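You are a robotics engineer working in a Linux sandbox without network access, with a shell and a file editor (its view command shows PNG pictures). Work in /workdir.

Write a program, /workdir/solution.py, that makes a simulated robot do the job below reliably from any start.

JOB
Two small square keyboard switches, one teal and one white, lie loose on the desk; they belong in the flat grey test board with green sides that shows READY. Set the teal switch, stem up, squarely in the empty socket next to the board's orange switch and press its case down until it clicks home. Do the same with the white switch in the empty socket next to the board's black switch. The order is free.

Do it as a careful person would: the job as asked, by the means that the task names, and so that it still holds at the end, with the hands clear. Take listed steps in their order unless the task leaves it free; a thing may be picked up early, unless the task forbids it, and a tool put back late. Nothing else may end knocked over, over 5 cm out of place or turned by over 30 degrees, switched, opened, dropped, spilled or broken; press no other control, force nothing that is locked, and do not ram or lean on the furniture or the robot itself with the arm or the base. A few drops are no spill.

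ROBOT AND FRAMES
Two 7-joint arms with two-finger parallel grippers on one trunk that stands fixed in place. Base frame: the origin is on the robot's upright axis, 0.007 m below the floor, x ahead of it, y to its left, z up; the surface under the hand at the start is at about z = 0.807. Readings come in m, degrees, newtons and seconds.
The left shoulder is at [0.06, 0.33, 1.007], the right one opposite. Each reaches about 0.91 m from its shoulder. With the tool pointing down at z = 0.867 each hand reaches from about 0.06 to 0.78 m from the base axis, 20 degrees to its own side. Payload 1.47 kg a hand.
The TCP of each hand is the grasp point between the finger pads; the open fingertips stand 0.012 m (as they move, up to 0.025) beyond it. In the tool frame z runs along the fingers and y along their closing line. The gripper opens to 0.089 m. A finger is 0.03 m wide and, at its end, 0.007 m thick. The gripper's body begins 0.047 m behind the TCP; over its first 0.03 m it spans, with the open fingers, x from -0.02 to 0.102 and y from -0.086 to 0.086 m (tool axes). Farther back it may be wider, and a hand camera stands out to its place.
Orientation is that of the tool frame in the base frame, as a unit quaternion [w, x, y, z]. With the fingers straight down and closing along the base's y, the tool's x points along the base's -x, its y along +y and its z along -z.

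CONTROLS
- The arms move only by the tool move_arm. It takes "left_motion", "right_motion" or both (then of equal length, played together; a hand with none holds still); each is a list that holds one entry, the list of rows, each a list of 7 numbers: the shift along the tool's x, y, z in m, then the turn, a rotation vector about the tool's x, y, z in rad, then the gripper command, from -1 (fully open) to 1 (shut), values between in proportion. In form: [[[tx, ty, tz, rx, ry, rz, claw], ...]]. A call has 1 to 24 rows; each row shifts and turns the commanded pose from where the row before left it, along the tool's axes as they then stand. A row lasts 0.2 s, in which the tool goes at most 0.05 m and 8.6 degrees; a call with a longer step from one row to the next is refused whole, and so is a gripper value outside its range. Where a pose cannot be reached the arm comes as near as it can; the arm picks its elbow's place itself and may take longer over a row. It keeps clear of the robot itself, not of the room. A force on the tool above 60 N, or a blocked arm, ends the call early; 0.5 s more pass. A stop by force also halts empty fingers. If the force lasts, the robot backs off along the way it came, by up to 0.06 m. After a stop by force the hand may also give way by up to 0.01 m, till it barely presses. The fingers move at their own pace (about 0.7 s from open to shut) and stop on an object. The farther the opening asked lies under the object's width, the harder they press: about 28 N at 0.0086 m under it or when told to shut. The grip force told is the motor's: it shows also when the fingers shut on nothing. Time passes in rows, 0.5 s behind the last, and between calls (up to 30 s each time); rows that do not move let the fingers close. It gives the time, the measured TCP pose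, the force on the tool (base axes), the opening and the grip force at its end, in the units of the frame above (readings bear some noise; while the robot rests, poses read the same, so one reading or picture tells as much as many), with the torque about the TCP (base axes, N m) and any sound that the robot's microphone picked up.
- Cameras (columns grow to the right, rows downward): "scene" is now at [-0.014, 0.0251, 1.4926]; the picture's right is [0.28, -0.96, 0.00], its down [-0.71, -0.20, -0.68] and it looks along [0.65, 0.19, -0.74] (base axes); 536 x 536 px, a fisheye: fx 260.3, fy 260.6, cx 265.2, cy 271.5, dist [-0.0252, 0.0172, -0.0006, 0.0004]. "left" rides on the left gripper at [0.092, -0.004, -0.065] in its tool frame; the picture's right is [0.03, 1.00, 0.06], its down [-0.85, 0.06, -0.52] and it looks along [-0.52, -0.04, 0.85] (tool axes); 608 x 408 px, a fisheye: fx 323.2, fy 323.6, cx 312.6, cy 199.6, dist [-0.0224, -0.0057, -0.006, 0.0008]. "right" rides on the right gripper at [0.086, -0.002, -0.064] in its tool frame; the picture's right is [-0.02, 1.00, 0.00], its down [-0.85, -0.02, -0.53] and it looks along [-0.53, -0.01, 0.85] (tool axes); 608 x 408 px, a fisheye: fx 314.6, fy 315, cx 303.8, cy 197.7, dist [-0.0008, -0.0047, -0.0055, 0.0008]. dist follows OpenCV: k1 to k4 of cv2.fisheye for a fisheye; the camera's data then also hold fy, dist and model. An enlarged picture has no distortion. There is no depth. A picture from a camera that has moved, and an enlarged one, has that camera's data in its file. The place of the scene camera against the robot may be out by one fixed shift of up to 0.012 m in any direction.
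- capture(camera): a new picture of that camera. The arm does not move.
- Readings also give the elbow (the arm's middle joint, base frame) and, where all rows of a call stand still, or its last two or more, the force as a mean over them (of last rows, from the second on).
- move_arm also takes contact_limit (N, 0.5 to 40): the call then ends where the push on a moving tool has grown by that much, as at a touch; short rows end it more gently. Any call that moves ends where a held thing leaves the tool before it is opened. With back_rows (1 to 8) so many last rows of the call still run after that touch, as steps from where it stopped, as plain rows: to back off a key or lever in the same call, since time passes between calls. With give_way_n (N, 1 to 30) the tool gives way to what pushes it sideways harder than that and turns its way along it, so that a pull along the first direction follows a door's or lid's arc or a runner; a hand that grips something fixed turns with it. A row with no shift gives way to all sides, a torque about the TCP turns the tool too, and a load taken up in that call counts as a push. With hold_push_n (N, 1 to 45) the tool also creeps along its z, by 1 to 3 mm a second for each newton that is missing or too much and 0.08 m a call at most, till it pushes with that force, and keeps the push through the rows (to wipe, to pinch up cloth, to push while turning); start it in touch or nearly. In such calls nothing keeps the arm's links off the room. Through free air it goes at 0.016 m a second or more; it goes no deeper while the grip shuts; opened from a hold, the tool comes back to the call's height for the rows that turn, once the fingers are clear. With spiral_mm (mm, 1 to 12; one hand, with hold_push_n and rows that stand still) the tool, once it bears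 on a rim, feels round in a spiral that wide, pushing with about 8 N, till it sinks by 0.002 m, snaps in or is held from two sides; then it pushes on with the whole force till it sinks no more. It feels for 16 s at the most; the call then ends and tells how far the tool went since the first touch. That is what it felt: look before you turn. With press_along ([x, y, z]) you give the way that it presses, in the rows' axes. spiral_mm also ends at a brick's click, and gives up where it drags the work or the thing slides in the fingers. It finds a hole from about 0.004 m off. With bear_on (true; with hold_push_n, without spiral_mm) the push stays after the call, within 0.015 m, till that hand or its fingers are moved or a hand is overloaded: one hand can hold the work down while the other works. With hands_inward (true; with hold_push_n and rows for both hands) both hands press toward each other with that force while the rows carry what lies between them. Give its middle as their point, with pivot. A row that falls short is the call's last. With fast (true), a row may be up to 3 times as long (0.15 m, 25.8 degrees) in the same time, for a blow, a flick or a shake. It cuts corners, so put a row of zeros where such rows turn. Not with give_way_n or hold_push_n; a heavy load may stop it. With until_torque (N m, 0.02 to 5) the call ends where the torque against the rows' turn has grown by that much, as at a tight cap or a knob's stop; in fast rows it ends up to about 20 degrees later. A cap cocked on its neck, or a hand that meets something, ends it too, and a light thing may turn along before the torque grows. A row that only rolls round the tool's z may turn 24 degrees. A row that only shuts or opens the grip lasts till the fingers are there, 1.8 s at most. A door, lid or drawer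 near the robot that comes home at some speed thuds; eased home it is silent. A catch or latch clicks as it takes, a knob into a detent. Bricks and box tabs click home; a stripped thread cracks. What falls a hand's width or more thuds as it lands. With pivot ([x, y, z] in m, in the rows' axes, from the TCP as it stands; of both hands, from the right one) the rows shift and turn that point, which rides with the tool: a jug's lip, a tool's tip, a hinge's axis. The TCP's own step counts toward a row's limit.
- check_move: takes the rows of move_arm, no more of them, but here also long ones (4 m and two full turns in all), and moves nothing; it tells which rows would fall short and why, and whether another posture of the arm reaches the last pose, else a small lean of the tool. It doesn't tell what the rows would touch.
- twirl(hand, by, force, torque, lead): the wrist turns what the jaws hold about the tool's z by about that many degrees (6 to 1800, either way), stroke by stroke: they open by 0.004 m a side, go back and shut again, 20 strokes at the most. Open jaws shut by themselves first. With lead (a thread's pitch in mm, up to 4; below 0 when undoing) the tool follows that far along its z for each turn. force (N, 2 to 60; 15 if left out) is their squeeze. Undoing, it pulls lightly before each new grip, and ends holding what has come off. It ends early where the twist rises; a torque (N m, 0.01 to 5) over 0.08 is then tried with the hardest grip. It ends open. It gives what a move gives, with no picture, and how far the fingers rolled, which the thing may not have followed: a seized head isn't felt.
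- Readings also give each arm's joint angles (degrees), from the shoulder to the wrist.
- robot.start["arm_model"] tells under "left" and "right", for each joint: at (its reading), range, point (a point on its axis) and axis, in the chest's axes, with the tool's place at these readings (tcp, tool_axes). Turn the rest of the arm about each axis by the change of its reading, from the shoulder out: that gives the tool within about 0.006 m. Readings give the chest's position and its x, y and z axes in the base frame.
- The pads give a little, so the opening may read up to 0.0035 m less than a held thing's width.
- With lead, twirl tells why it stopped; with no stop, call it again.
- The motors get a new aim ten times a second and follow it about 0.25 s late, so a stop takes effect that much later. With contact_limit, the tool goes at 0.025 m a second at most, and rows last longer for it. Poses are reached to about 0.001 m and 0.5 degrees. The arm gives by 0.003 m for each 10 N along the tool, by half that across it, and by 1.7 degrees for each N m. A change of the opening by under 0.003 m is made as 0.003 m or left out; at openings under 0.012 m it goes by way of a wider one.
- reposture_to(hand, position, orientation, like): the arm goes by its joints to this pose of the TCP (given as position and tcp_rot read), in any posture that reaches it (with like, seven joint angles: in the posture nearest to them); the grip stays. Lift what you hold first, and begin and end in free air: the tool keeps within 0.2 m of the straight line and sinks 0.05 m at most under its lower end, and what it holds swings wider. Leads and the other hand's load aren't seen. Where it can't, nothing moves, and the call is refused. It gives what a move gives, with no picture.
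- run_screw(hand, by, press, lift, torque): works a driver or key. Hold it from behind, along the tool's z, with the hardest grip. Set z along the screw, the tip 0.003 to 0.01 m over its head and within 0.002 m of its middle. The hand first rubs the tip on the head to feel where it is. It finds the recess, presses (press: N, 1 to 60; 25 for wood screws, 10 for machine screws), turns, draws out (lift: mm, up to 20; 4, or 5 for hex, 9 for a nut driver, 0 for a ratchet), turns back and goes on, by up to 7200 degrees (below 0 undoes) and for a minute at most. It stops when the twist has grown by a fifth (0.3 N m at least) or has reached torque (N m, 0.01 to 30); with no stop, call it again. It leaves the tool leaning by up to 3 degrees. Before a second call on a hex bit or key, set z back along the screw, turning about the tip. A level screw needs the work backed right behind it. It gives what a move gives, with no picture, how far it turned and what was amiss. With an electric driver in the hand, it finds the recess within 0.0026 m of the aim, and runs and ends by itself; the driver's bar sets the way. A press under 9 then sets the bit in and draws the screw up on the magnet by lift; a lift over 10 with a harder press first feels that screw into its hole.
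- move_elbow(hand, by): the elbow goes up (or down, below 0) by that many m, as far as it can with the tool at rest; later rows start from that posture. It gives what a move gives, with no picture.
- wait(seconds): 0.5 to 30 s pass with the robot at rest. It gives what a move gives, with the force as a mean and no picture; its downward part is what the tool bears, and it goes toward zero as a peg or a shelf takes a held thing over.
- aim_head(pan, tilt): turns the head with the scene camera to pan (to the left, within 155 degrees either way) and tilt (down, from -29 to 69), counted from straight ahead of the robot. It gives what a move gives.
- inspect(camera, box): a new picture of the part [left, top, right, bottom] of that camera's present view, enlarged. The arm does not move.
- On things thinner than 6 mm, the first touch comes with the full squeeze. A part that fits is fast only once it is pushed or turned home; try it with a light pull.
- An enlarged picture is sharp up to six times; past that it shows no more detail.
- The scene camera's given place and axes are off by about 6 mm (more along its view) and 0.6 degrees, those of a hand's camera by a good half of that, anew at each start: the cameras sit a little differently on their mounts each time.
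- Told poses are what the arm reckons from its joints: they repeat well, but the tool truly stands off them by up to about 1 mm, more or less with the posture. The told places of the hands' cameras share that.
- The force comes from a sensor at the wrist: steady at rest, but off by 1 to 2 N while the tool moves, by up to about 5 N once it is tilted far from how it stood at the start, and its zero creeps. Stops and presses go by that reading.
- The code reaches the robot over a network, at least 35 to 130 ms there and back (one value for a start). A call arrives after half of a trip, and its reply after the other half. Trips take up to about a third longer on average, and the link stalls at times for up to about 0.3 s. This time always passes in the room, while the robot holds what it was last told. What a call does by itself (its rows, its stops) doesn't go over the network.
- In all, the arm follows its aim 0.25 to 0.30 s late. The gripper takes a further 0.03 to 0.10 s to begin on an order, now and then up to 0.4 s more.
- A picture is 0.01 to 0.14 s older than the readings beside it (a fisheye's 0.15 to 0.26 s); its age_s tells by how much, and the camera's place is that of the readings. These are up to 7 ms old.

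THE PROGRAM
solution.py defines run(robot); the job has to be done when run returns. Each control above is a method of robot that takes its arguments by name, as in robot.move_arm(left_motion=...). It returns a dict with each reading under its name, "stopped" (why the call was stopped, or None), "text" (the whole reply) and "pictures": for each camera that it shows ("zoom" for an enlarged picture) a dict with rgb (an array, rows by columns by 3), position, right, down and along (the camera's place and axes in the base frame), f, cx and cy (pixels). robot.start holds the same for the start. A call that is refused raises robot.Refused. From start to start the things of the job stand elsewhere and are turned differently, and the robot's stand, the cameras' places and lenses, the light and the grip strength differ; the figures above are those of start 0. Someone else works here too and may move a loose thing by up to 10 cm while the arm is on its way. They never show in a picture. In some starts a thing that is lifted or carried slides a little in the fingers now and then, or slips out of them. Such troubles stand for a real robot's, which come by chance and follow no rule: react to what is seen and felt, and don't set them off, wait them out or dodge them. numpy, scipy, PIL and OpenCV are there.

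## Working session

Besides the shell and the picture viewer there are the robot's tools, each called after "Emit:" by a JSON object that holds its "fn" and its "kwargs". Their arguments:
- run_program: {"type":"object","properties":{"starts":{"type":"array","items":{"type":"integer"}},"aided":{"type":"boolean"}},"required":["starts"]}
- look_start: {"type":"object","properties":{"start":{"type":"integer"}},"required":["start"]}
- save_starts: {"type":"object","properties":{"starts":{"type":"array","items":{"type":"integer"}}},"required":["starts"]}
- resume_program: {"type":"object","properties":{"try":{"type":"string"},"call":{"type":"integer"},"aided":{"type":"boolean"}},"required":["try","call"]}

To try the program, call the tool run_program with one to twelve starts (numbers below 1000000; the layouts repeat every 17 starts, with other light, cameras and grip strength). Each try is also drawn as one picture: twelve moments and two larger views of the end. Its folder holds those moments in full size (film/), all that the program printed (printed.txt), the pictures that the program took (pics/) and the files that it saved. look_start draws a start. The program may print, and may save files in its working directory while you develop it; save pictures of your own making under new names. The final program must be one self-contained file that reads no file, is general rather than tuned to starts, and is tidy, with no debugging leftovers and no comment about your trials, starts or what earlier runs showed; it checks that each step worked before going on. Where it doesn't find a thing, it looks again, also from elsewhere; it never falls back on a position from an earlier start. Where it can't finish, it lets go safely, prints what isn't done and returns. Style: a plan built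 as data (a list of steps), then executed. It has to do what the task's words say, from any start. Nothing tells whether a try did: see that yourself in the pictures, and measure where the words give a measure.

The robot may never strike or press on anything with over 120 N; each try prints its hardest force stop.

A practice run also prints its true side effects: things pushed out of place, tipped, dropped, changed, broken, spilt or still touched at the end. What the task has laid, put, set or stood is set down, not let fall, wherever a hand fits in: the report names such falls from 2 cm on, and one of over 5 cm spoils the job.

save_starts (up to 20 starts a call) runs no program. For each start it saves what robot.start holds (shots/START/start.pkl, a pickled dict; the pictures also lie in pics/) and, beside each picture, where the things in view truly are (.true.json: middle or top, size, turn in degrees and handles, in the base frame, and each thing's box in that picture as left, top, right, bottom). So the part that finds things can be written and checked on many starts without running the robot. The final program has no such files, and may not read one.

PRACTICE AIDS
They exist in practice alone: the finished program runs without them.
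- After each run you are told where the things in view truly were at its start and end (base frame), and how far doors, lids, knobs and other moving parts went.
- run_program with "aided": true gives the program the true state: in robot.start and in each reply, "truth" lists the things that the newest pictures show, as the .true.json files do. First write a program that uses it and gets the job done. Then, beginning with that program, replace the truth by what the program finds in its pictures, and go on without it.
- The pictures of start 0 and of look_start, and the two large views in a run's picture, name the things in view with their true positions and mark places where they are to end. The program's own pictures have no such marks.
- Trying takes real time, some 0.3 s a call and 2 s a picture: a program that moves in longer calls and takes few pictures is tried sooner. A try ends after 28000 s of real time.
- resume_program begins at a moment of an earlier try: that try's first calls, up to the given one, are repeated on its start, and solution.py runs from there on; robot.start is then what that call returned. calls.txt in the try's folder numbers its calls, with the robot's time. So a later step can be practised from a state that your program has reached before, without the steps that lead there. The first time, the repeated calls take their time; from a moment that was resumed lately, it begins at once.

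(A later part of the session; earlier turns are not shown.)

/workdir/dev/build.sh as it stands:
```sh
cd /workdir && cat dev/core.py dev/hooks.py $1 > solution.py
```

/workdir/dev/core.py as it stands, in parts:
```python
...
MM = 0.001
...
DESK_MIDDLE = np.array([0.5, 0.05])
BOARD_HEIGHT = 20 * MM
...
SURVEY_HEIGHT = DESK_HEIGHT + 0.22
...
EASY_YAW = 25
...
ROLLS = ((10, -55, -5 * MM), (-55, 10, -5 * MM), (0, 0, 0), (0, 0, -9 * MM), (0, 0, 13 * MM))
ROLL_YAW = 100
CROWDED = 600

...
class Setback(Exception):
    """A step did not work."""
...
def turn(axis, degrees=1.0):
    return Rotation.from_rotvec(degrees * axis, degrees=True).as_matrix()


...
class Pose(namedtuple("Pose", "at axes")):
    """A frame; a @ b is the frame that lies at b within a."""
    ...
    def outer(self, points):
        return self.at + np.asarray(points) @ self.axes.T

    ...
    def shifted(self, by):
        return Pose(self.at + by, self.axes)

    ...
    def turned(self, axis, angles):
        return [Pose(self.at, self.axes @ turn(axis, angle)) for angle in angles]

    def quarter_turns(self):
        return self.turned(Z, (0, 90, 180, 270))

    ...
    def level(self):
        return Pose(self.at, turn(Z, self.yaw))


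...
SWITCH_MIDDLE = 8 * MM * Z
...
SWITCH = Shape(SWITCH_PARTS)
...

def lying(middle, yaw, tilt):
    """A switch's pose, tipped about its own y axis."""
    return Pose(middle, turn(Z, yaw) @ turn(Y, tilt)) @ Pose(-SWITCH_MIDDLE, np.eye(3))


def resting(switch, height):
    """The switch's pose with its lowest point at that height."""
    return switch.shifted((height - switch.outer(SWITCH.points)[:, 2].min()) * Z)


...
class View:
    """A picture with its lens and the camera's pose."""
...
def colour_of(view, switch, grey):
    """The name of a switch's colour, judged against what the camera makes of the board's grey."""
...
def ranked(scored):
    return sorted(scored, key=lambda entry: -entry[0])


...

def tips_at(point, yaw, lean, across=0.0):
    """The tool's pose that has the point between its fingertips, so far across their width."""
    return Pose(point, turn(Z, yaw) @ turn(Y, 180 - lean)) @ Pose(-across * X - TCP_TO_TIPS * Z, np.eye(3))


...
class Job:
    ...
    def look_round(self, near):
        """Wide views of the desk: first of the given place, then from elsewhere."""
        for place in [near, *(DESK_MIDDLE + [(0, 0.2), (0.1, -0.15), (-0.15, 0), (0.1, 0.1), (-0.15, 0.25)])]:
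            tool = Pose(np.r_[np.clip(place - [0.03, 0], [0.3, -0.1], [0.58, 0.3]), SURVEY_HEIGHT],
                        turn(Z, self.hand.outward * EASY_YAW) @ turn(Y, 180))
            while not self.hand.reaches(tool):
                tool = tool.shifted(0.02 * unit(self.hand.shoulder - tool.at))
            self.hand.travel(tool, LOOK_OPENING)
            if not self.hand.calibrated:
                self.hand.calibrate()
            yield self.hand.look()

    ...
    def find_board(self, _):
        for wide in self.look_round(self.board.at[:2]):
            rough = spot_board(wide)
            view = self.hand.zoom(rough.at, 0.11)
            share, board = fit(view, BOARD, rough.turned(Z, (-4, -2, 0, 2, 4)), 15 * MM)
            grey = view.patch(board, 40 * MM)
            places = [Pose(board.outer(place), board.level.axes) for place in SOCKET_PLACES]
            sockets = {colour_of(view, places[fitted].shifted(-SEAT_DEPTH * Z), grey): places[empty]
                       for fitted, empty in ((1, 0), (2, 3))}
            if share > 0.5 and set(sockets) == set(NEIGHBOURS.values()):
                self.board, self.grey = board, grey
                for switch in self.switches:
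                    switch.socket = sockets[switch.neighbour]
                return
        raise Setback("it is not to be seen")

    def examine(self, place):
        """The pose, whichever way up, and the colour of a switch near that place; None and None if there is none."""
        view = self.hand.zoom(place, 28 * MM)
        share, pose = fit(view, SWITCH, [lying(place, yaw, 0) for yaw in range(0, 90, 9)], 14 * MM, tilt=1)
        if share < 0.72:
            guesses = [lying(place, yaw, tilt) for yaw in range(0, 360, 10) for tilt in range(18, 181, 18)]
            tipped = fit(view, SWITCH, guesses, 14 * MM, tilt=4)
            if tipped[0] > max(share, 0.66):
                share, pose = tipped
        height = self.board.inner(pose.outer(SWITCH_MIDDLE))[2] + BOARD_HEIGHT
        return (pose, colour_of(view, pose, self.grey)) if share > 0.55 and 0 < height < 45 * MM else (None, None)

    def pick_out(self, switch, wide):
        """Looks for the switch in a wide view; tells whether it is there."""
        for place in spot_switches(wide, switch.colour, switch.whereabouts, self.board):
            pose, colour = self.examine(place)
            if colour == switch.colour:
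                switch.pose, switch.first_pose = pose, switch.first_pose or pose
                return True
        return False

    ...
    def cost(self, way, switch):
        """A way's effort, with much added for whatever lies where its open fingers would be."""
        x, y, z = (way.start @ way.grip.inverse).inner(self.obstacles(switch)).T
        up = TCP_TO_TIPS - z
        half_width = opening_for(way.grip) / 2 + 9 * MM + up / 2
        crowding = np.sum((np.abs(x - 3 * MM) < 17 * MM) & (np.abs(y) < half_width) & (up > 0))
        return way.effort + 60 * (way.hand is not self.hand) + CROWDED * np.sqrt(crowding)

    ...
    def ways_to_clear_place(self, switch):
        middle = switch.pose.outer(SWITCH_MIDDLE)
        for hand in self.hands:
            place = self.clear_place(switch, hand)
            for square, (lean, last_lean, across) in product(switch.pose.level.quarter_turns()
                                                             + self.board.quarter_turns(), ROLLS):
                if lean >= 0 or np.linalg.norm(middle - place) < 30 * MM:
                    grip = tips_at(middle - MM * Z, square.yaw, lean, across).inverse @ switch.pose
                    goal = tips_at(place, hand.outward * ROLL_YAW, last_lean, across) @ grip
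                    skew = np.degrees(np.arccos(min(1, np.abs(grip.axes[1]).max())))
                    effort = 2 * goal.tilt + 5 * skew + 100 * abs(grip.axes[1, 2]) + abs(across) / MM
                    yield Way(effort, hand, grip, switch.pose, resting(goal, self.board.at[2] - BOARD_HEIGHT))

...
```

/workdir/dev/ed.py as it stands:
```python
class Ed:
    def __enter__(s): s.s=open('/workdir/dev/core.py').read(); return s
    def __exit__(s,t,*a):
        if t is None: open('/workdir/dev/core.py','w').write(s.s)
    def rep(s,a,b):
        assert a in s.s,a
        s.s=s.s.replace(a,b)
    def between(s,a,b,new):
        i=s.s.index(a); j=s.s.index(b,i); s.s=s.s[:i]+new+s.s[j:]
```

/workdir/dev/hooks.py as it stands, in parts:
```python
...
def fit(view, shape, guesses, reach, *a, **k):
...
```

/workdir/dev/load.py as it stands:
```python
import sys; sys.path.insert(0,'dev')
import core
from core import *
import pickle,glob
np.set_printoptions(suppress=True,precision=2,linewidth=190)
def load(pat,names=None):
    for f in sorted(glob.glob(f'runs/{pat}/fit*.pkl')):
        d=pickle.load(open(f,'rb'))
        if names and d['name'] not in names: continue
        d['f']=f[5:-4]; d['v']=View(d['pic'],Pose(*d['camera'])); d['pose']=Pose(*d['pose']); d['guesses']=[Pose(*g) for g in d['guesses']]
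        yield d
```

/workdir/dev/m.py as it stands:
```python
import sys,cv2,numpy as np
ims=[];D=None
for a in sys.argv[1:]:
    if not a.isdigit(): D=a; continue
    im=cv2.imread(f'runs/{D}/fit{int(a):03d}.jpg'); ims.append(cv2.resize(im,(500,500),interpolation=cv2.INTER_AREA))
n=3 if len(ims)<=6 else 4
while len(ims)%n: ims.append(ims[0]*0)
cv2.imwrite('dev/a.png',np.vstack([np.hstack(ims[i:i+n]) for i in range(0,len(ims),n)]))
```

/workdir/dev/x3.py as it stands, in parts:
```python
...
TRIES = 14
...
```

Emit:
{"fn": "run_program", "kwargs": {"starts": [41,43,48], "aided": true}}

```text
start 41: the program ran to its end; ended at 2072 s after 1251 calls; force stops 0; side effects: hotswap/switch4 tipped; picture: runs/019_start41/film.png
truly, at the start (base frame, m): hot-swap board middle [0.448, -0.06, 0.816], turned -34.0 degrees; hot-swap switch middle [0.473, -0.059, 0.831], turned -34.0 degrees; hot-swap switch middle [0.44, -0.037, 0.831], turned -34.0 degrees; hot-swap board test button middle [0.484, -0.115, 0.828], slid to -0.0 (shut 0.0, open 0.002); mouse middle [0.552, 0.372, 0.829], turned -96.0 degrees; mouse scroll wheel middle [0.581, 0.362, 0.836], turned to 0.0 degrees (shut 0.0, open 360.0); desk keyboard second control key middle [0.528, 0.516, 0.836], slid to -0.0 (shut 0.0, open 0.004); desk keyboard menu key middle [0.524, 0.54, 0.836], slid to -0.0 (shut 0.0, open 0.004); desk keyboard second shift key middle [0.544, 0.533, 0.835], slid to -0.0 (shut 0.0, open 0.004); desk keyboard enter key middle [0.564, 0.531, 0.835], slid to -0.0 (shut 0.0, open 0.004); desk keyboard backslash key middle [0.584, 0.527, 0.836], slid to -0.0 (shut 0.0, open 0.004); desk keyboard function key middle [0.521, 0.564, 0.836], slid to -0.0 (shut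 0.0, open 0.004); desk keyboard backspace key middle [0.602, 0.534, 0.836], slid to -0.0 (shut 0.0, open 0.004); hot-swap switch middle [0.523, 0.137, 0.814], turned -83.0 degrees; desk keyboard slash key middle [0.54, 0.568, 0.835], slid to -0.0 (shut 0.0, open 0.004); desk keyboard close-bracket key middle [0.58, 0.55, 0.836], slid to -0.0 (shut 0.0, open 0.004)
truly, at the end (base frame, m): hot-swap board middle [0.447, -0.059, 0.817], turned -34.0 degrees; computer glass door middle [0.566, -0.402, 0.931], turned to 0.0 degrees (shut 0.0, open 100.0); desk standing height button middle [0.278, -0.173, 0.744], slid to -0.0 (shut 0.0, open 0.002); mouse middle [0.552, 0.372, 0.829], turned -96.0 degrees; desk sitting height button middle [0.275, -0.144, 0.744], slid to -0.0 (shut 0.0, open 0.002); hot-swap board test button middle [0.482, -0.113, 0.829], slid to -0.0 (shut 0.0, open 0.002); mouse scroll wheel middle [0.581, 0.362, 0.836], turned to 0.0 degrees (shut 0.0, open 360.0); desk down button middle [0.272, -0.115, 0.744], slid to -0.0 (shut 0.0, open 0.002); desk up button middle [0.269, -0.086, 0.744], slid to -0.0 (shut 0.0, open 0.002); hot-swap switch middle [0.472, -0.058, 0.831], turned -34.0 degrees; hot-swap switch middle [0.503, -0.08, 0.832], turned -92.0 degrees; hot-swap switch middle [0.439, -0.035, 0.831], turned -34.0 degrees; wrist rest middle [0.409, 0.632, 0.818], turned -82.0 degrees; hot-swap switch middle [0.406, -0.013, 0.831], turned 56.0 degrees; desk keyboard enter key middle [0.564, 0.531, 0.835], slid to -0.0 (shut 0.0, open 0.004); desk keyboard second alt key middle [0.518, 0.587, 0.836], slid to -0.0 (shut 0.0, open 0.004)
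truly, parts that move: hot-swap board test button slides from 0 (shut) to 2 (open) mm: -0 at the start, -0 to -0 on the way, -0 at the end; mouse scroll wheel turns from 0 (shut) to 360 (open) degrees: 0 at the start, 0 to 0 on the way, 0 at the end; desk keyboard second control key slides from 0 (shut) to 4 (open) mm: -0 at the start, -0 to -0 on the way, -0 at the end; desk keyboard menu key slides from 0 (shut) to 4 (open) mm: -0 at the start, -0 to -0 on the way, -0 at the end; desk keyboard second shift key slides from 0 (shut) to 4 (open) mm: -0 at the start, -0 to -0 on the way, -0 at the end; desk keyboard enter key slides from 0 (shut) to 4 (open) mm: -0 at the start, -0 to -0 on the way, -0 at the end; desk keyboard backslash key slides from 0 (shut) to 4 (open) mm: -0 at the start, -0 to -0 on the way, -0 at the end; desk keyboard function key slides from 0 (shut) to 4 (open) mm: -0 at the start, -0 to -0 on the way, -0 at the end
Could not set the teal switch in its socket: dropped on purpose
Could not set the teal switch in its socket: it slipped out of the fingers
Could not set the teal switch in its socket: dropped on purpose
Could not set the white switch in its socket: dropped on purpose
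Could not set the white switch in its socket: dropped on purpose
Could not set the white switch in its socket: dropped on purpose
Could not find the white switch: it is not to be seen
Could not find the white switch: it is not to be seen
Could not find the white switch: it is not to be seen
Could not find the white switch: it is not to be seen
Could not find the white switch: it is not to be seen
Could not find the white switch: it is not to be seen
Could not find the white switch: it is not to be seen
Could not find the white switch: it is not to be seen
Could not find the white switch: it is not to be seen
Could not find the white switch: it is not to be seen
Could not find the white switch: it is not to be seen
Done: seating the teal switch next to the orange one.
NOT done (it is loose): seating the white switch next to the black one.
time 2071.8 fits 762

start 43: the program ran to its end; ended at 673 s after 434 calls; force stops 0; side effects: none; picture: runs/019_start43/film.png
truly, at the start (base frame, m): hot-swap board middle [0.492, 0.014, 0.804], turned -8.0 degrees; hot-swap switch middle [0.474, 0.031, 0.819], turned -8.0 degrees; hot-swap switch middle [0.514, 0.026, 0.819], turned -8.0 degrees; hot-swap board test button middle [0.548, -0.019, 0.816], slid to -0.0 (shut 0.0, open 0.002); hot-swap switch middle [0.478, 0.094, 0.802], turned -87.0 degrees; mouse middle [0.623, 0.32, 0.817], turned -102.0 degrees; desk up button middle [0.292, -0.104, 0.731], slid to -0.0 (shut 0.0, open 0.002); desk down button middle [0.291, -0.133, 0.731], slid to -0.0 (shut 0.0, open 0.002); hot-swap switch middle [0.577, 0.109, 0.802], turned -85.0 degrees; desk sitting height button middle [0.291, -0.162, 0.731], slid to -0.0 (shut 0.0, open 0.002);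 desk standing height button middle [0.291, -0.191, 0.731], slid to -0.0 (shut 0.0, open 0.002); desk keyboard second control key middle [0.614, 0.467, 0.824], slid to -0.0 (shut 0.0, open 0.004); desk keyboard menu key middle [0.614, 0.49, 0.824], slid to -0.0 (shut 0.0, open 0.004); desk keyboard second shift key middle [0.633, 0.481, 0.823], slid to -0.0 (shut 0.0, open 0.004); desk keyboard function key middle [0.613, 0.514, 0.824], slid to -0.0 (shut 0.0, open 0.004); desk keyboard enter key middle [0.652, 0.477, 0.823], slid to -0.0 (shut 0.0, open 0.004)
truly, at the end (base frame, m): hot-swap board middle [0.49, 0.013, 0.805], turned -7.0 degrees; computer glass door middle [0.552, -0.45, 0.919], turned to 0.0 degrees (shut 0.0, open 100.0); desk standing height button middle [0.291, -0.191, 0.732], slid to -0.0 (shut 0.0, open 0.002); computer power button middle [0.553, -0.592, 1.054], slid to -0.0 (shut 0.0, open 0.002); desk sitting height button middle [0.291, -0.162, 0.732], slid to -0.0 (shut 0.0, open 0.002); desk down button middle [0.291, -0.133, 0.732], slid to -0.0 (shut 0.0, open 0.002); desk up button middle [0.292, -0.104, 0.732], slid to -0.0 (shut 0.0, open 0.002); hot-swap switch middle [0.432, 0.036, 0.819], turned -97.0 degrees; mouse middle [0.623, 0.32, 0.818], turned -102.0 degrees; hot-swap switch middle [0.472, 0.031, 0.819], turned -7.0 degrees; desk keyboard second control key middle [0.614, 0.467, 0.824], slid to -0.0 (shut 0.0, open 0.004); wrist rest middle [0.509, 0.594, 0.807], turned -88.0 degrees; desk keyboard menu key middle [0.614, 0.49, 0.824], slid to -0.0 (shut 0.0, open 0.004)
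truly, parts that move: hot-swap board test button slides from 0 (shut) to 2 (open) mm: -0 at the start, -0 to -0 on the way, -0 at the end; desk up button slides from 0 (shut) to 2 (open) mm: -0 at the start, -0 to -0 on the way, -0 at the end; desk down button slides from 0 (shut) to 2 (open) mm: -0 at the start, -0 to -0 on the way, -0 at the end; desk sitting height button slides from 0 (shut) to 2 (open) mm: -0 at the start, -0 to -0 on the way, -0 at the end; desk standing height button slides from 0 (shut) to 2 (open) mm: -0 at the start, -0 to -0 on the way, -0 at the end; desk keyboard second control key slides from 0 (shut) to 4 (open) mm: -0 at the start, -0 to -0 on the way, -0 at the end; desk keyboard menu key slides from 0 (shut) to 4 (open) mm: -0 at the start, -0 to -0 on the way, -0 at the end; desk keyboard second shift key slides from 0 (shut) to 4 (open) mm: -0 at the start, -0 to -0 on the way, -0 at the end
Could not set the teal switch in its socket: dropped on purpose
Could not set the teal switch in its socket: dropped on purpose
Could not set the teal switch in its socket: dropped on purpose
Could not set the white switch in its socket: dropped on purpose
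Could not set the white switch in its socket: dropped on purpose
Could not set the white switch in its socket: dropped on purpose
Done: seating the teal switch next to the orange one.
Done: seating the white switch next to the black one.
time 672.8 fits 118

start 48: the program ran to its end; ended at 686 s after 463 calls; force stops 0; side effects: none; picture: runs/019_start48/film.png
truly, at the start (base frame, m): hot-swap board middle [0.622, -0.093, 0.817], turned 74.0 degrees; desk standing height button middle [0.397, -0.165, 0.744], slid to -0.0 (shut 0.0, open 0.002); desk sitting height button middle [0.399, -0.136, 0.744], slid to -0.0 (shut 0.0, open 0.002); desk down button middle [0.402, -0.107, 0.744], slid to -0.0 (shut 0.0, open 0.002); desk up button middle [0.405, -0.078, 0.744], slid to -0.0 (shut 0.0, open 0.002); hot-swap switch middle [0.602, -0.108, 0.832], turned 74.0 degrees; hot-swap switch middle [0.613, -0.069, 0.832], turned 74.0 degrees; hot-swap switch middle [0.606, 0.109, 0.815], turned -98.0 degrees; hot-swap board test button middle [0.663, -0.042, 0.829], slid to -0.0 (shut 0.0, open 0.002); computer glass door middle [0.636, -0.444, 0.932], turned to 0.0 degrees (shut 0.0, open 100.0)
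truly, at the end (base frame, m): hot-swap board middle [0.622, -0.092, 0.818], turned 74.0 degrees; desk standing height button middle [0.397, -0.165, 0.745], slid to -0.0 (shut 0.0, open 0.002); computer glass door middle [0.636, -0.444, 0.932], turned to 0.0 degrees (shut 0.0, open 100.0); desk sitting height button middle [0.399, -0.136, 0.745], slid to -0.0 (shut 0.0, open 0.002); desk down button middle [0.402, -0.107, 0.745], slid to -0.0 (shut 0.0, open 0.002); desk up button middle [0.405, -0.078, 0.745], slid to -0.0 (shut 0.0, open 0.002); hot-swap switch middle [0.59, -0.146, 0.832], turned 164.0 degrees
truly, parts that move: desk standing height button slides from 0 (shut) to 2 (open) mm: -0 at the start, -0 to -0 on the way, -0 at the end; desk sitting height button slides from 0 (shut) to 2 (open) mm: -0 at the start, -0 to -0 on the way, -0 at the end; desk down button slides from 0 (shut) to 2 (open) mm: -0 at the start, -0 to -0 on the way, -0 at the end; desk up button slides from 0 (shut) to 2 (open) mm: -0 at the start, -0 to -0 on the way, -0 at the end; hot-swap board test button slides from 0 (shut) to 2 (open) mm: -0 at the start, -0 to -0 on the way, -0 at the end; computer glass door turns from 0 (shut) to 100 (open) degrees: 0 at the start, 0 to 0 on the way, 0 at the end; computer power button slides from 0 (shut) to 2 (open) mm: -0 at the start, -0 to -0 on the way, -0 at the end; desk keyboard second control key slides from 0 (shut) to 4 (open) mm: -0 at the start, -0 to -0 on the way, -0 at the end
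Could not set the teal switch in its socket: it slipped out of the fingers
Could not set the teal switch in its socket: dropped on purpose
Could not set the teal switch in its socket: the arm does not reach
Could not set the white switch in its socket: it slipped out of the fingers
Could not set the white switch in its socket: it slipped out of the fingers
Could not stand the white switch up: it slipped out of the fingers
Could not stand the white switch up: it slipped out of the fingers
Could not set the white switch in its socket: dropped on purpose
Done: seating the teal switch next to the orange one.
Done: seating the white switch next to the black one.
time 685.9 fits 136
```

```bash
cd /workdir; for r in 41 43 48; do echo == $r; grep "DROP\|WAY\|SETBACK" runs/019_start$r/log.txt | sed -e 's/  */ /g' | cut -c1-150 | uniq | head -40; done; grep -n -A22 "DROP 3" runs/019_start41/log.txt | tail -14 | sed -e 's/ d \[[^]]*\] \[[^]]*\]//' | cut -c1-160
```

```text
== 41
 WAY left cost 48 effort 48 from [523.9 136.3 838.7] yaw 7 tilt 180 to [407.2 -14.2 857.4] yaw 56 tilt 180; switch tilt 0 -> 0
DROP 1 [98.1 49.5 0. ] -39.246781916729866
SETBACK set the teal switch in its socket dropped on purpose
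 WAY left cost 166 effort 166 from [ 552.3 -121.8 839.4] yaw 68 tilt 170 to [521. 153.5 832.2] yaw 100 tilt 125; switch tilt 144 -> 79
 WAY left cost 58 effort 58 from [526.3 127.4 835.6] yaw 100 tilt 170 to [521. 153.5 834.1] yaw 100 tilt 125; switch tilt 91 -> 26
 WAY left cost 46 effort 46 from [523.3 138.8 837.2] yaw 10 tilt 179 to [408.5 -13.6 857.7] yaw 56 tilt 180; switch tilt 1 -> 0
DROP 2 [38.5 8.4 0. ] -11.995169427629008
SETBACK set the teal switch in its socket it slipped out of the fingers
 WAY left cost 54 effort 54 from [520.4 103.9 838.2] yaw 2 tilt 179 to [409. -13.2 857.4] yaw 56 tilt 180; switch tilt 1 -> 0
DROP 3 [-60.9 19.8 5.1] 0
SETBACK set the teal switch in its socket dropped on purpose
 WAY left cost 60 effort 60 from [405.2 -24.9 857.2] yaw -43 tilt 170 to [521. 153.5 833.8] yaw 100 tilt 125; switch tilt 90 -> 25
 WAY left cost 46 effort 46 from [522.8 140. 837.2] yaw 10 tilt 179 to [409.6 -13.5 857.2] yaw 56 tilt 180; switch tilt 1 -> 0
 WAY left cost 53 effort 53 from [431.5 129.2 838.6] yaw 2 tilt 179 to [506.6 -79.1 858.2] yaw 56 tilt 180; switch tilt 1 -> 0
DROP 1 [ 5.4 53.7 0. ] -26.118954166974177
SETBACK set the white switch in its socket dropped on purpose
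 WAY left cost 37 effort 37 from [541. -11.6 839.5] yaw 31 tilt 179 to [507.1 -79.6 858.1] yaw 56 tilt 180; switch tilt 1 -> 0
DROP 2 [-9.2 -2.3 0. ] -23.89837419946935
SETBACK set the white switch in its socket dropped on purpose
 WAY left cost 58 effort 58 from [411.7 -70.1 857.3] yaw 22 tilt 170 to [427.2 145. 834.3] yaw 100 tilt 125; switch tilt 91 -> 26
 WAY left cost 46 effort 46 from [429.6 131.6 838.1] yaw 9 tilt 179 to [507.5 -79.7 858.7] yaw 56 tilt 180; switch tilt 1 -> 0
DROP 3 [62.6 17.9 -5.1] 0
SETBACK set the white switch in its socket dropped on purpose
SETBACK find the white switch it is not to be seen
== 43
 WAY left cost 53 effort 53 from [578.8 110.8 827.6] yaw 5 tilt 180 to [436.4 38.3 846. ] yaw -8 tilt 180; switch tilt 0 -> 0
DROP 1 [ 58.7 -55.7 0. ] -37.60800456375447
SETBACK set the teal switch in its socket dropped on purpose
 WAY right cost 119 effort 59 from [395.1 -92. 825.2] yaw -75 tilt 170 to [456. 133.7 822.4] yaw -100 tilt 125; switch tilt 90 -> 25
 WAY right cost 31 effort 31 from [458.5 146. 826.3] yaw -11 tilt 180 to [437. 38.1 845.6] yaw -8 tilt 180; switch tilt 0 -> 0
DROP 2 [-5.6 -3.4 0. ] -14.657914706100037
SETBACK set the teal switch in its socket dropped on purpose
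 WAY left cost 118 effort 58 from [489.3 -96.7 826.7] yaw 60 tilt 170 to [576. 127.9 822.5] yaw 100 tilt 125; switch tilt 90 -> 25
 WAY left cost 48 effort 48 from [577.5 115.5 825.8] yaw 10 tilt 179 to [436.5 35.5 845.5] yaw -8 tilt 180; switch tilt 1 -> 0
DROP 3 [-58.3 18. -0.4] 0
SETBACK set the teal switch in its socket dropped on purpose
 WAY left cost 44 effort 44 from [438.2 38.3 845.7] yaw -8 tilt 180 to [579. 110.8 828.2] yaw 100 tilt 180; switch tilt 21 -> 21
 WAY left cost 48 effort 48 from [579.2 111.8 826.2] yaw 10 tilt 179 to [436.9 38.4 845.9] yaw -8 tilt 180; switch tilt 1 -> 0
 WAY left cost 55 effort 55 from [479.3 95. 826.9] yaw 3 tilt 179 to [554.1 22.5 846.5] yaw -8 tilt 180; switch tilt 1 -> 0
DROP 1 [76.5 50.1 0. ] -47.66900646445243
SETBACK set the white switch in its socket dropped on purpose
 WAY left cost 256 effort 256 from [508.6 153.6 830.5] yaw -31 tilt 180 to [479.5 115.4 827.1] yaw 100 tilt 180; switch tilt 96 -> 96
 WAY left cost 54 effort 54 from [475.2 130.8 819.5] yaw 97 tilt 125 to [481.1 106.4 827.6] yaw 100 tilt 170; switch tilt 89 -> 24
 WAY left cost 48 effort 48 from [480.4 111.4 826.2] yaw 10 tilt 179 to [554.5 22.8 846.6] yaw -8 tilt 180; switch tilt 1 -> 0
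DROP 2 [49.9 14.7 0. ] -8.387821502669205
SETBACK set the white switch in its socket dropped on purpose
 WAY right cost 245 effort 185 from [552. 30.7 845.5] yaw -83 tilt 170 to [476.5 98.3 823.7] yaw -100 tilt 125; switch tilt 110 -> 45
 WAY right cost 39 effort 39 from [475.8 107.2 826.8] yaw -4 tilt 179 to [554.1 22.5 846.7] yaw -8 tilt 180; switch tilt 1 -> 0
DROP 3 [62.2 19. 2.9] 0
SETBACK set the white switch in its socket dropped on purpose
 WAY right cost 61 effort 61 from [558.3 24.7 848.2] yaw 19 tilt 179 to [554. 20.4 847.3] yaw -8 tilt 180; switch tilt 1 -> 0
== 48
 WAY left cost 193 effort 193 from [700.7 90.9 841.6] yaw -6 tilt 172 to [ 592.5 -144.9 859. ] yaw -16 tilt 172; switch tilt 0 -> 0
DROP 1 [-38.9 -56.5 0. ] -20.75564562163359
SETBACK set the teal switch in its socket it slipped out of the fingers
 WAY left cost 328 effort 328 from [663.5 13.3 840.2] yaw 74 tilt 180 to [678.7 123.7 839.1] yaw 100 tilt 180; switch tilt 90 -> 90
 WAY left cost 58 effort 58 from [682.2 98.5 837.1] yaw 97 tilt 170 to [677.9 128. 835.6] yaw 100 tilt 125; switch tilt 91 -> 26
 WAY left cost 176 effort 176 from [680.9 114.6 839.1] yaw 10 tilt 172 to [ 593.2 -144.6 859.3] yaw -16 tilt 172; switch tilt 1 -> 0
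DROP 2 [38.9 -7.6 0. ] -41.69064326543314
SETBACK set the teal switch in its socket dropped on purpose
 WAY left cost 185 effort 185 from [639.9 -53.3 860.2] yaw 2 tilt 172 to [ 592.3 -144.5 858.6] yaw -16 tilt 172; switch tilt 0 -> 0
DROP 3 [-56.6 9.3 -2.2] 0
SETBACK set the teal switch in its socket the arm does not reach
 WAY left cost 184 effort 184 from [641.2 -53.5 860.6] yaw 2 tilt 171 to [ 593.1 -144.6 859. ] yaw -16 tilt 172; switch tilt 1 -> 0
 WAY left cost 75 effort 75 from [607.7 110. 839.5] yaw -8 tilt 179 to [626.4 -29.1 858.8] yaw -16 tilt 180; switch tilt 1 -> 0
DROP 1 [ 39.5 -56.9 0. ] -18.979990620364205
SETBACK set the white switch in its socket it slipped out of the fingers
 WAY left cost 63 effort 63 from [605.9 69.8 839.6] yaw 4 tilt 180 to [626.4 -29.3 858.4] yaw -16 tilt 180; switch tilt 0 -> 0
DROP 2 [40.7 28.9 0. ] -32.59867570639266
SETBACK set the white switch in its socket it slipped out of the fingers
 WAY left cost 181 effort 181 from [605.3 -44.5 859.3] yaw -41 tilt 180 to [607.9 110.1 838.8] yaw 100 tilt 180; switch tilt 89 -> 89
 WAY left cost 53 effort 53 from [605.6 127.7 832.6] yaw 100 tilt 125 to [609.5 101. 840.4] yaw 100 tilt 170; switch tilt 89 -> 24
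SETBACK stand the white switch up it slipped out of the fingers
 WAY left cost 70 effort 70 from [598. 169. 842.1] yaw 101 tilt 180 to [607.9 110.1 840.6] yaw 100 tilt 180; switch tilt 17 -> 17
SETBACK stand the white switch up it slipped out of the fingers
 WAY left cost 166 effort 166 from [602.2 151.1 840. ] yaw 0 tilt 170 to [604.9 127.2 833.6] yaw 100 tilt 125; switch tilt 144 -> 79
 WAY left cost 57 effort 57 from [611. 92.2 838. ] yaw 100 tilt 170 to [604.9 127.2 835.5] yaw 100 tilt 125; switch tilt 91 -> 26
 WAY left cost 57 effort 57 from [607.7 112.3 839.5] yaw 10 tilt 179 to [626.8 -29.1 859.6] yaw -17 tilt 180; switch tilt 1 -> 0
DROP 3 [58.2 15.5 -5.4] 0
SETBACK set the white switch in its socket dropped on purpose
 WAY right cost 78 effort 18 from [625.9 -27.1 857.3] yaw -15 tilt 179 to [626.9 -28.9 859. ] yaw -16 tilt 180; switch tilt 1 -> 0
333-    358 l 7  521.2 [0.4196, -0.0575, 1.0196] F [0.5, 0.5, 0.0] w 0.034 0.1 J [29, 11, 20, 96, -4, 74, -105]  
334-  fit103 BOARD 0.76 at [449.1 -57.9 826.1] yaw -34.6 tilt 1.1 err [ 2.1  1.1 -0.9] yaw -0.6
335-STEP find the white switch
336-    363 l 5  525.7 [0.4824, -0.0783, 1.0193] F [0.3, 0.8, -0.2] w 0.034 0.1 J [30, 23, 19, 79, -7, 79, -106]  
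337-  fit104 SWITCH 0.26 at [530.3 -78.3 801.2] yaw 79.6 tilt 1.3 err [ 27.2   1.6 -22.6] yaw -8.4 truetilt 90
338-  fit105 SWITCH 0.53 at [511.1 -84.9 843. ] yaw 169.0 tilt 110.0 err [ 0.5 -3.5  8.2] yaw -9.0 truetilt 90
339-  fit106 SWITCH 0.22 at [745.4  25.7 813.3] yaw 45.3 tilt 1.0 err [242.3 105.8 -10.5] yaw -42.7 truetilt 90
340-  fit107 SWITCH 0.38 at [716.    8.6 828.3] yaw 42.5 tilt 122.0 err [218.3  93.1  -8. ] yaw 44.5 truetilt 90
341-  fit108 SWITCH 0.25 at [ 701.9 -388.2  826.3] yaw 9.2 tilt 0.7 err [ 198.9 -308.3    2.5] yaw 11.2 truetilt 90
342-  fit109 SWITCH 0.27 at [ 681.8 -380.9  835.8] yaw -51.1 tilt 106.7 err [ 183.6 -307.     1.5] yaw 40.9 truetilt 90
343-  fit110 SWITCH 0.31 at [351.3 174.5 798.5] yaw 4.9 tilt 1.5 err [-54.5 187.6 -24.3] yaw 38.9 truetilt 0
344-  fit111 SWITCH 0.40 at [353.6 151.7 827.2] yaw 97.0 tilt 140.4 err [-53.1 169.9 -10.1] yaw 41.0 truetilt 0
345-  fit112 SWITCH 0.26 at [689.8 -81.8 809.1] yaw 8.4 tilt 0.4 err [186.8  -1.8 -14.7] yaw 10.4 truetilt 90
346-  fit113 SWITCH 0.30 at [654.1 -86.4 841.9] yaw -0.5 tilt 91.6 err [159.3  -6.4   9.7] yaw 1.5 truetilt 90
```

```bash
cd /workdir; grep "SWITCH" runs/019_start41/log.txt | awk '{n=substr($1,4)+0; if (n>103) print}' | sed -e 's/ d \[[^]]*\] \[[^]]*\]//' | grep "at \[ *\(49\|50\|51\)[0-9.]* *-[789][0-9]" | sort -k3,3r | head -12 | cut -c1-150; python3 dev/m.py 019_start41 105 103 $(grep "SWITCH" runs/019_start41/log.txt | awk '{n=substr($1,4)+0; if (n>110) print}' | grep "at \[ *\(49\|50\|51\)[0-9.]* *-[789][0-9]" | awk 'NR%2==0{print substr($1,4)}' | head -4)
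```

```text
  fit345 SWITCH 0.57 at [511.2 -84.8 842.7] yaw 169.2 tilt 109.9 err [ 0.7 -3.3  8. ] yaw -8.8 truetilt 90
  fit289 SWITCH 0.55 at [511.3 -84.4 842.2] yaw 169.3 tilt 109.8 err [ 0.8 -2.9  7.5] yaw -8.7 truetilt 90
  fit225 SWITCH 0.54 at [511.1 -84.7 843.1] yaw 169.0 tilt 110.0 err [ 0.6 -3.2  8.3] yaw -9.0 truetilt 90
  fit105 SWITCH 0.53 at [511.1 -84.9 843. ] yaw 169.0 tilt 110.0 err [ 0.5 -3.5  8.2] yaw -9.0 truetilt 90
  fit165 SWITCH 0.53 at [511.2 -85.1 842.9] yaw 169.0 tilt 109.8 err [ 0.6 -3.7  8.1] yaw -9.0 truetilt 90
  fit644 SWITCH 0.53 at [512.1 -84.  833. ] yaw 169.2 tilt 89.7 err [ 1.1 -2.5  1.1] yaw -8.8 truetilt 90
  fit704 SWITCH 0.53 at [511.7 -85.2 842.6] yaw 169.2 tilt 109.9 err [ 1.1 -3.8  7.9] yaw -8.8 truetilt 90
  fit585 SWITCH 0.52 at [510.9 -85.3 843.8] yaw 168.9 tilt 110.1 err [ 0.4 -3.9  9. ] yaw -9.1 truetilt 90
  fit405 SWITCH 0.51 at [511.1 -84.9 843.2] yaw 169.0 tilt 109.9 err [ 0.6 -3.4  8.4] yaw -9.0 truetilt 90
  fit527 SWITCH 0.50 at [511.4 -85.1 842.9] yaw 169.2 tilt 110.0 err [ 0.8 -3.6  8.1] yaw -8.8 truetilt 90
  fit357 SWITCH 0.47 at [517.8 -97.8 809.3] yaw -77.5 tilt 142.5 err [ 46.9 -44.6 -28.2] yaw -43.5 truetilt 0
  fit471 SWITCH 0.47 at [510.9 -85.2 843.8] yaw 169.1 tilt 110.1 err [ 0.3 -3.7  8.9] yaw -8.9 truetilt 90
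```

View /workdir/dev/a.png

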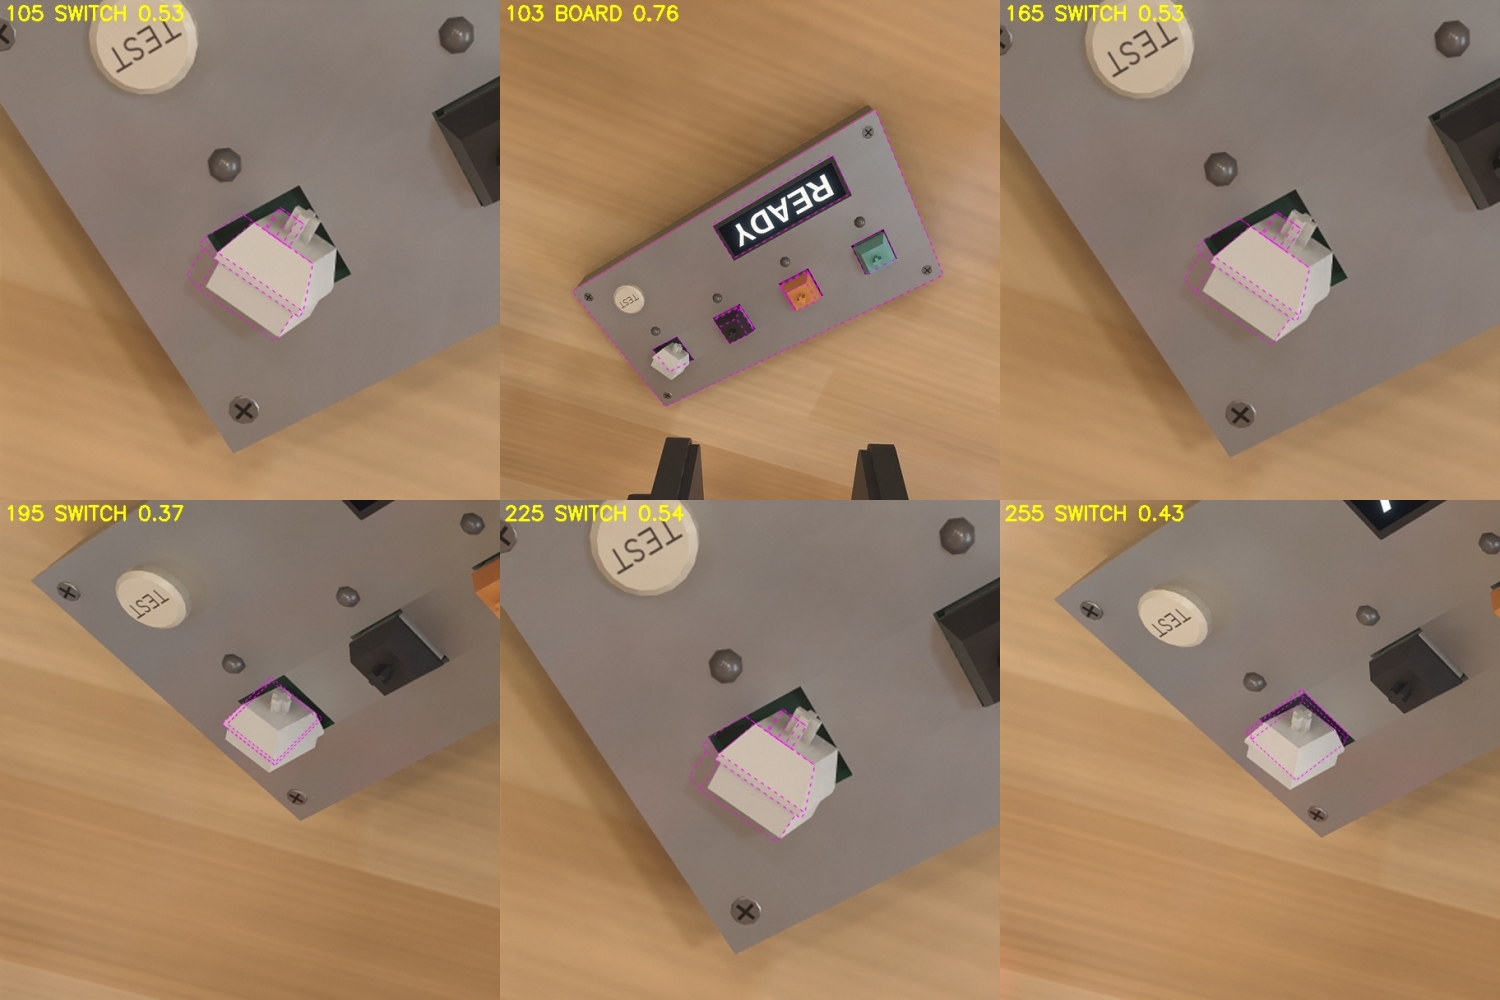

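```bash
cd /workdir; cat > dev/t6.py <<'E'
from load import *
import time,sys
def climb(v,s,p,rounds=3):
    for _ in range(rounds):
        m=p.outer(SWITCH_MIDDLE)
        gs=[Pose(m,p.axes@turn(np.array(a)))@Pose(-SWITCH_MIDDLE,np.eye(3)) for a in product((-15,0,15),repeat=3)]
        s,p=ranked([(s,p),fit(v,SWITCH,gs,.008,tilt=6)])[0]
    return s,p
for n in (105,107,109,113,135,195,225,255,345,644,357):
  for d in load('019_start41',['SWITCH']) if 0 else [None]:
    d=pickle.load(open(f'runs/019_start41/fit{n:03d}.pkl','rb')); v=View(d['pic'],Pose(*d['camera']))
    m=Pose(*d['guesses'][0]).outer(SWITCH_MIDDLE)
    sw=[t for t in d['truth'] if t['name']=='hot-swap switch']
    t=min(sw,key=lambda t:np.linalg.norm(m-t['centre']))
    def show(tag,s,p,t0): print(n,tag,f"{s:.2f} tilt {p.tilt:.0f} yaw {p.yaw:.0f} ytilt {p.axes[2,1]:.2f}",'err',(p.outer(.0082*Z)-t['centre'])*1000,f'{time.time()-t0:.1f}s',flush=True)
    t0=time.time(); show('orig',d['share'],Pose(*d['pose']),t0)
    show('climb',*climb(v,d['share'],Pose(*d['pose'])),t0)
    t0=time.time()
    gs=[q for yaw in range(0,360,12) for tilt in range(18,181,18) for q in lying(m,yaw,tilt).turned(Z,(0,22,45,68))]
    show('full',*fit(v,SWITCH,gs,.014,tilt=6),t0)
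E
timeout 550 python3 dev/t6.py
```

```text
105 orig 0.53 tilt 110 yaw 169 ytilt 0.01 err [ 0.53 -3.49  8.15] 0.0s
105 climb 0.89 tilt 91 yaw 178 ytilt -0.37 err [1.73 0.5  0.41] 1.0s
105 full 0.89 tilt 91 yaw 175 ytilt 0.93 err [1.73 0.5  0.4 ] 15.1s
107 orig 0.38 tilt 122 yaw 43 ytilt -0.06 err [218.27  93.07  -8.03] 0.0s
107 climb 0.39 tilt 122 yaw 43 ytilt -0.07 err [217.9   93.19  -7.9 ] 0.6s
107 full 0.32 tilt 135 yaw 34 ytilt -0.18 err [219.36  91.67  -8.77] 9.9s
109 orig 0.27 tilt 107 yaw -51 ytilt -0.03 err [ 183.64 -307.01    1.49] 0.0s
109 climb 0.38 tilt 106 yaw -51 ytilt -0.02 err [ 148.46 -275.38   32.55] 0.6s
109 full 0.26 tilt 106 yaw -51 ytilt -0.03 err [ 181.74 -305.3     0.38] 7.6s
113 orig 0.30 tilt 92 yaw -0 ytilt -0.00 err [159.34  -6.43   9.69] 0.0s
113 climb 0.30 tilt 92 yaw -0 ytilt -0.00 err [159.34  -6.43   9.69] 0.8s
113 full 0.28 tilt 113 yaw -0 ytilt -0.06 err [165.4   -5.5    1.78] 11.5s
135 orig 0.39 tilt 145 yaw -38 ytilt -0.03 err [ 25.56  -9.12 -25.45] 0.0s
135 climb 0.43 tilt 142 yaw -35 ytilt 0.00 err [ 16.64  -4.85 -15.63] 0.7s
135 full 0.81 tilt 91 yaw 175 ytilt 0.93 err [0.67 0.97 2.39] 10.2s
195 orig 0.37 tilt 131 yaw -25 ytilt 0.07 err [ 8.58 -2.39 -4.52] 0.0s
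195 climb 0.37 tilt 131 yaw -25 ytilt 0.07 err [ 8.58 -2.39 -4.52] 0.7s
195 full 0.82 tilt 91 yaw 175 ytilt 0.93 err [0.64 0.92 2.29] 10.7s
225 orig 0.54 tilt 110 yaw 169 ytilt -0.00 err [ 0.55 -3.23  8.26] 0.0s
225 climb 0.91 tilt 91 yaw 178 ytilt -0.37 err [1.5  0.55 1.13] 1.0s
225 full 0.91 tilt 91 yaw 175 ytilt 0.93 err [1.51 0.55 1.11] 17.7s
255 orig 0.43 tilt 144 yaw -38 ytilt -0.04 err [-5.85  2.32  5.96] 0.0s
255 climb 0.45 tilt 142 yaw -32 ytilt 0.05 err [-0.1   1.56  1.14] 0.8s
255 full 0.83 tilt 91 yaw 175 ytilt 0.93 err [0.56 1.25 2.37] 10.9s
345 orig 0.57 tilt 110 yaw 169 ytilt -0.00 err [ 0.65 -3.31  7.96] 0.0s
345 climb 0.92 tilt 91 yaw 178 ytilt -0.37 err [1.46 0.45 1.16] 1.0s
345 full 0.92 tilt 91 yaw 175 ytilt 0.93 err [1.47 0.45 1.14] 16.4s
644 orig 0.53 tilt 90 yaw 169 ytilt 0.00 err [ 1.09 -2.49  1.06] 0.0s
644 climb 0.53 tilt 90 yaw 169 ytilt 0.00 err [ 1.09 -2.49  1.06] 1.0s
644 full 0.90 tilt 91 yaw 175 ytilt 0.93 err [1.46 0.06 1.26] 16.9s
357 orig 0.47 tilt 142 yaw -77 ytilt 0.01 err [ 46.9  -44.63 -28.23] 0.0s
357 climb 0.60 tilt 144 yaw -75 ytilt 0.06 err [ 53.66 -59.08 -42.27] 0.5s
357 full 0.43 tilt 121 yaw -98 ytilt 0.58 err [ 20.44 -11.28  -6.69] 6.4s
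```

```bash
cd /workdir/dev; cat > e23.py <<'E'
from ed import Ed
with Ed() as e:
    e.between('def lying(middle','def resting','''def attitudes(yaws, tilts, rolls):
    """Poses of a switch about its middle."""
    return [Pose(np.zeros(3), turn(Z, yaw) @ turn(Y, tilt) @ turn(Z, roll)) @ Pose(-SWITCH_MIDDLE, np.eye(3))
            for yaw, tilt, roll in product(yaws, tilts, rolls)]


STANDING = attitudes(range(0, 90, 9), [0], [0])
TIPPED = attitudes(range(0, 360, 10), range(18, 181, 18), [0])
ASKEW = attitudes(range(0, 360, 12), range(18, 180, 18), [22, 45, 68])


''')
    e.between('        share, pose = fit(view, SWITCH, [lying','    def pick_out','''        fits = [(0.0, None)]
        for poses, least in ((STANDING, 0.55), (TIPPED, 0.66), (ASKEW, 0.66)):
            share, pose = fit(view, SWITCH, [pose.shifted(place) for pose in poses], 14 * MM, tilt=4)
            height = (pose.outer(SWITCH_MIDDLE) - self.board.at)[2] + BOARD_HEIGHT
            if share > least and 0 < height < 45 * MM:
                fits.append((share, pose))
            if fits[-1][0] > 0.72:
                break
        _, pose = ranked(fits)[0]
        return pose, pose and colour_of(view, pose, self.grey)

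''')
    e.rep('''            for square, (lean, last_lean, across) in product(switch.pose.level.quarter_turns()
                                                             + self.board.quarter_turns(), ROLLS):
''','''            for yaw, (lean, last_lean, across) in product(range(0, 360, 3), ROLLS):
''')
    e.rep('square.yaw, lean','yaw, lean')
    e.rep('CROWDED = 600','CROWDED = 1000')
    e.rep('60 * (way.hand is not','250 * (way.hand is not')
    e.rep('''                return
        raise Setback("it is not to be seen")

    def remeasure''','''                return
        switch.tries -= TRIES // 3
        raise Setback("it is not to be seen")

    def remeasure''')
    e.between('        for place in [near, *(DESK','            while not self.hand.reaches','''        elsewhere = DESK_MIDDLE + [(0, 0.2), (0.1, -0.15), (-0.15, 0), (0.1, 0.1), (-0.15, 0.25)]
        for place, yaw in [(near, EASY_YAW), (near + [0.05, 0.1], ROLL_YAW), *product(elsewhere, [EASY_YAW])]:
            tool = Pose(np.r_[np.clip(place - [0.03, 0], [0.3, -0.1], [0.58, 0.3]), SURVEY_HEIGHT],
                        turn(Z, self.hand.outward * yaw) @ turn(Y, 180))
''')
E
python3 e23.py; sh build.sh; sed -n 325,333p ../runs/019_start41/log.txt | cut -c1-120
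```

```text
    352 l 15  513.6 [0.5118, -0.0777, 0.8767] F [0.4, 0.7, -0.2] w 0.0148 28.5 J [31, 32, 14, 89, -8, 60, -92]  
    353 l 1  514.6 [0.5119, -0.0777, 0.8768] F [0.3, 0.7, -0.1] w 0.03 0.0 J [31, 32, 14, 89, -8, 60, -92]  
    354 l 1  515.8 [0.5121, -0.0777, 0.8778] F [0.4, 0.6, -0.2] w 0.0 22.1 J [31, 32, 14, 89, -8, 60, -92]  
SETBACK set the white switch in its socket dropped on purpose
    355 l 1  516.7 [0.5122, -0.0777, 0.8767] F [0.3, 0.6, -0.1] w 0.0248 0.1 J [31, 32, 14, 89, -8, 60, -92]  
    356 l 3  517.9 [0.512, -0.0776, 0.8904] F [0.6, 0.6, 0.0] w 0.0248 0.1 J [31, 31, 14, 88, -8, 62, -92]  
STEP find the board
    357 l 4  519.2 [0.5118, -0.078, 0.9103] F [0.4, 0.6, -0.1] w 0.0248 0.0 J [31, 30, 14, 86, -8, 65, -93]  
    358 l 7  521.2 [0.4196, -0.0575, 1.0196] F [0.5, 0.5, 0.0] w 0.034 0.1 J [29, 11, 20, 96, -4, 74, -105]  
```

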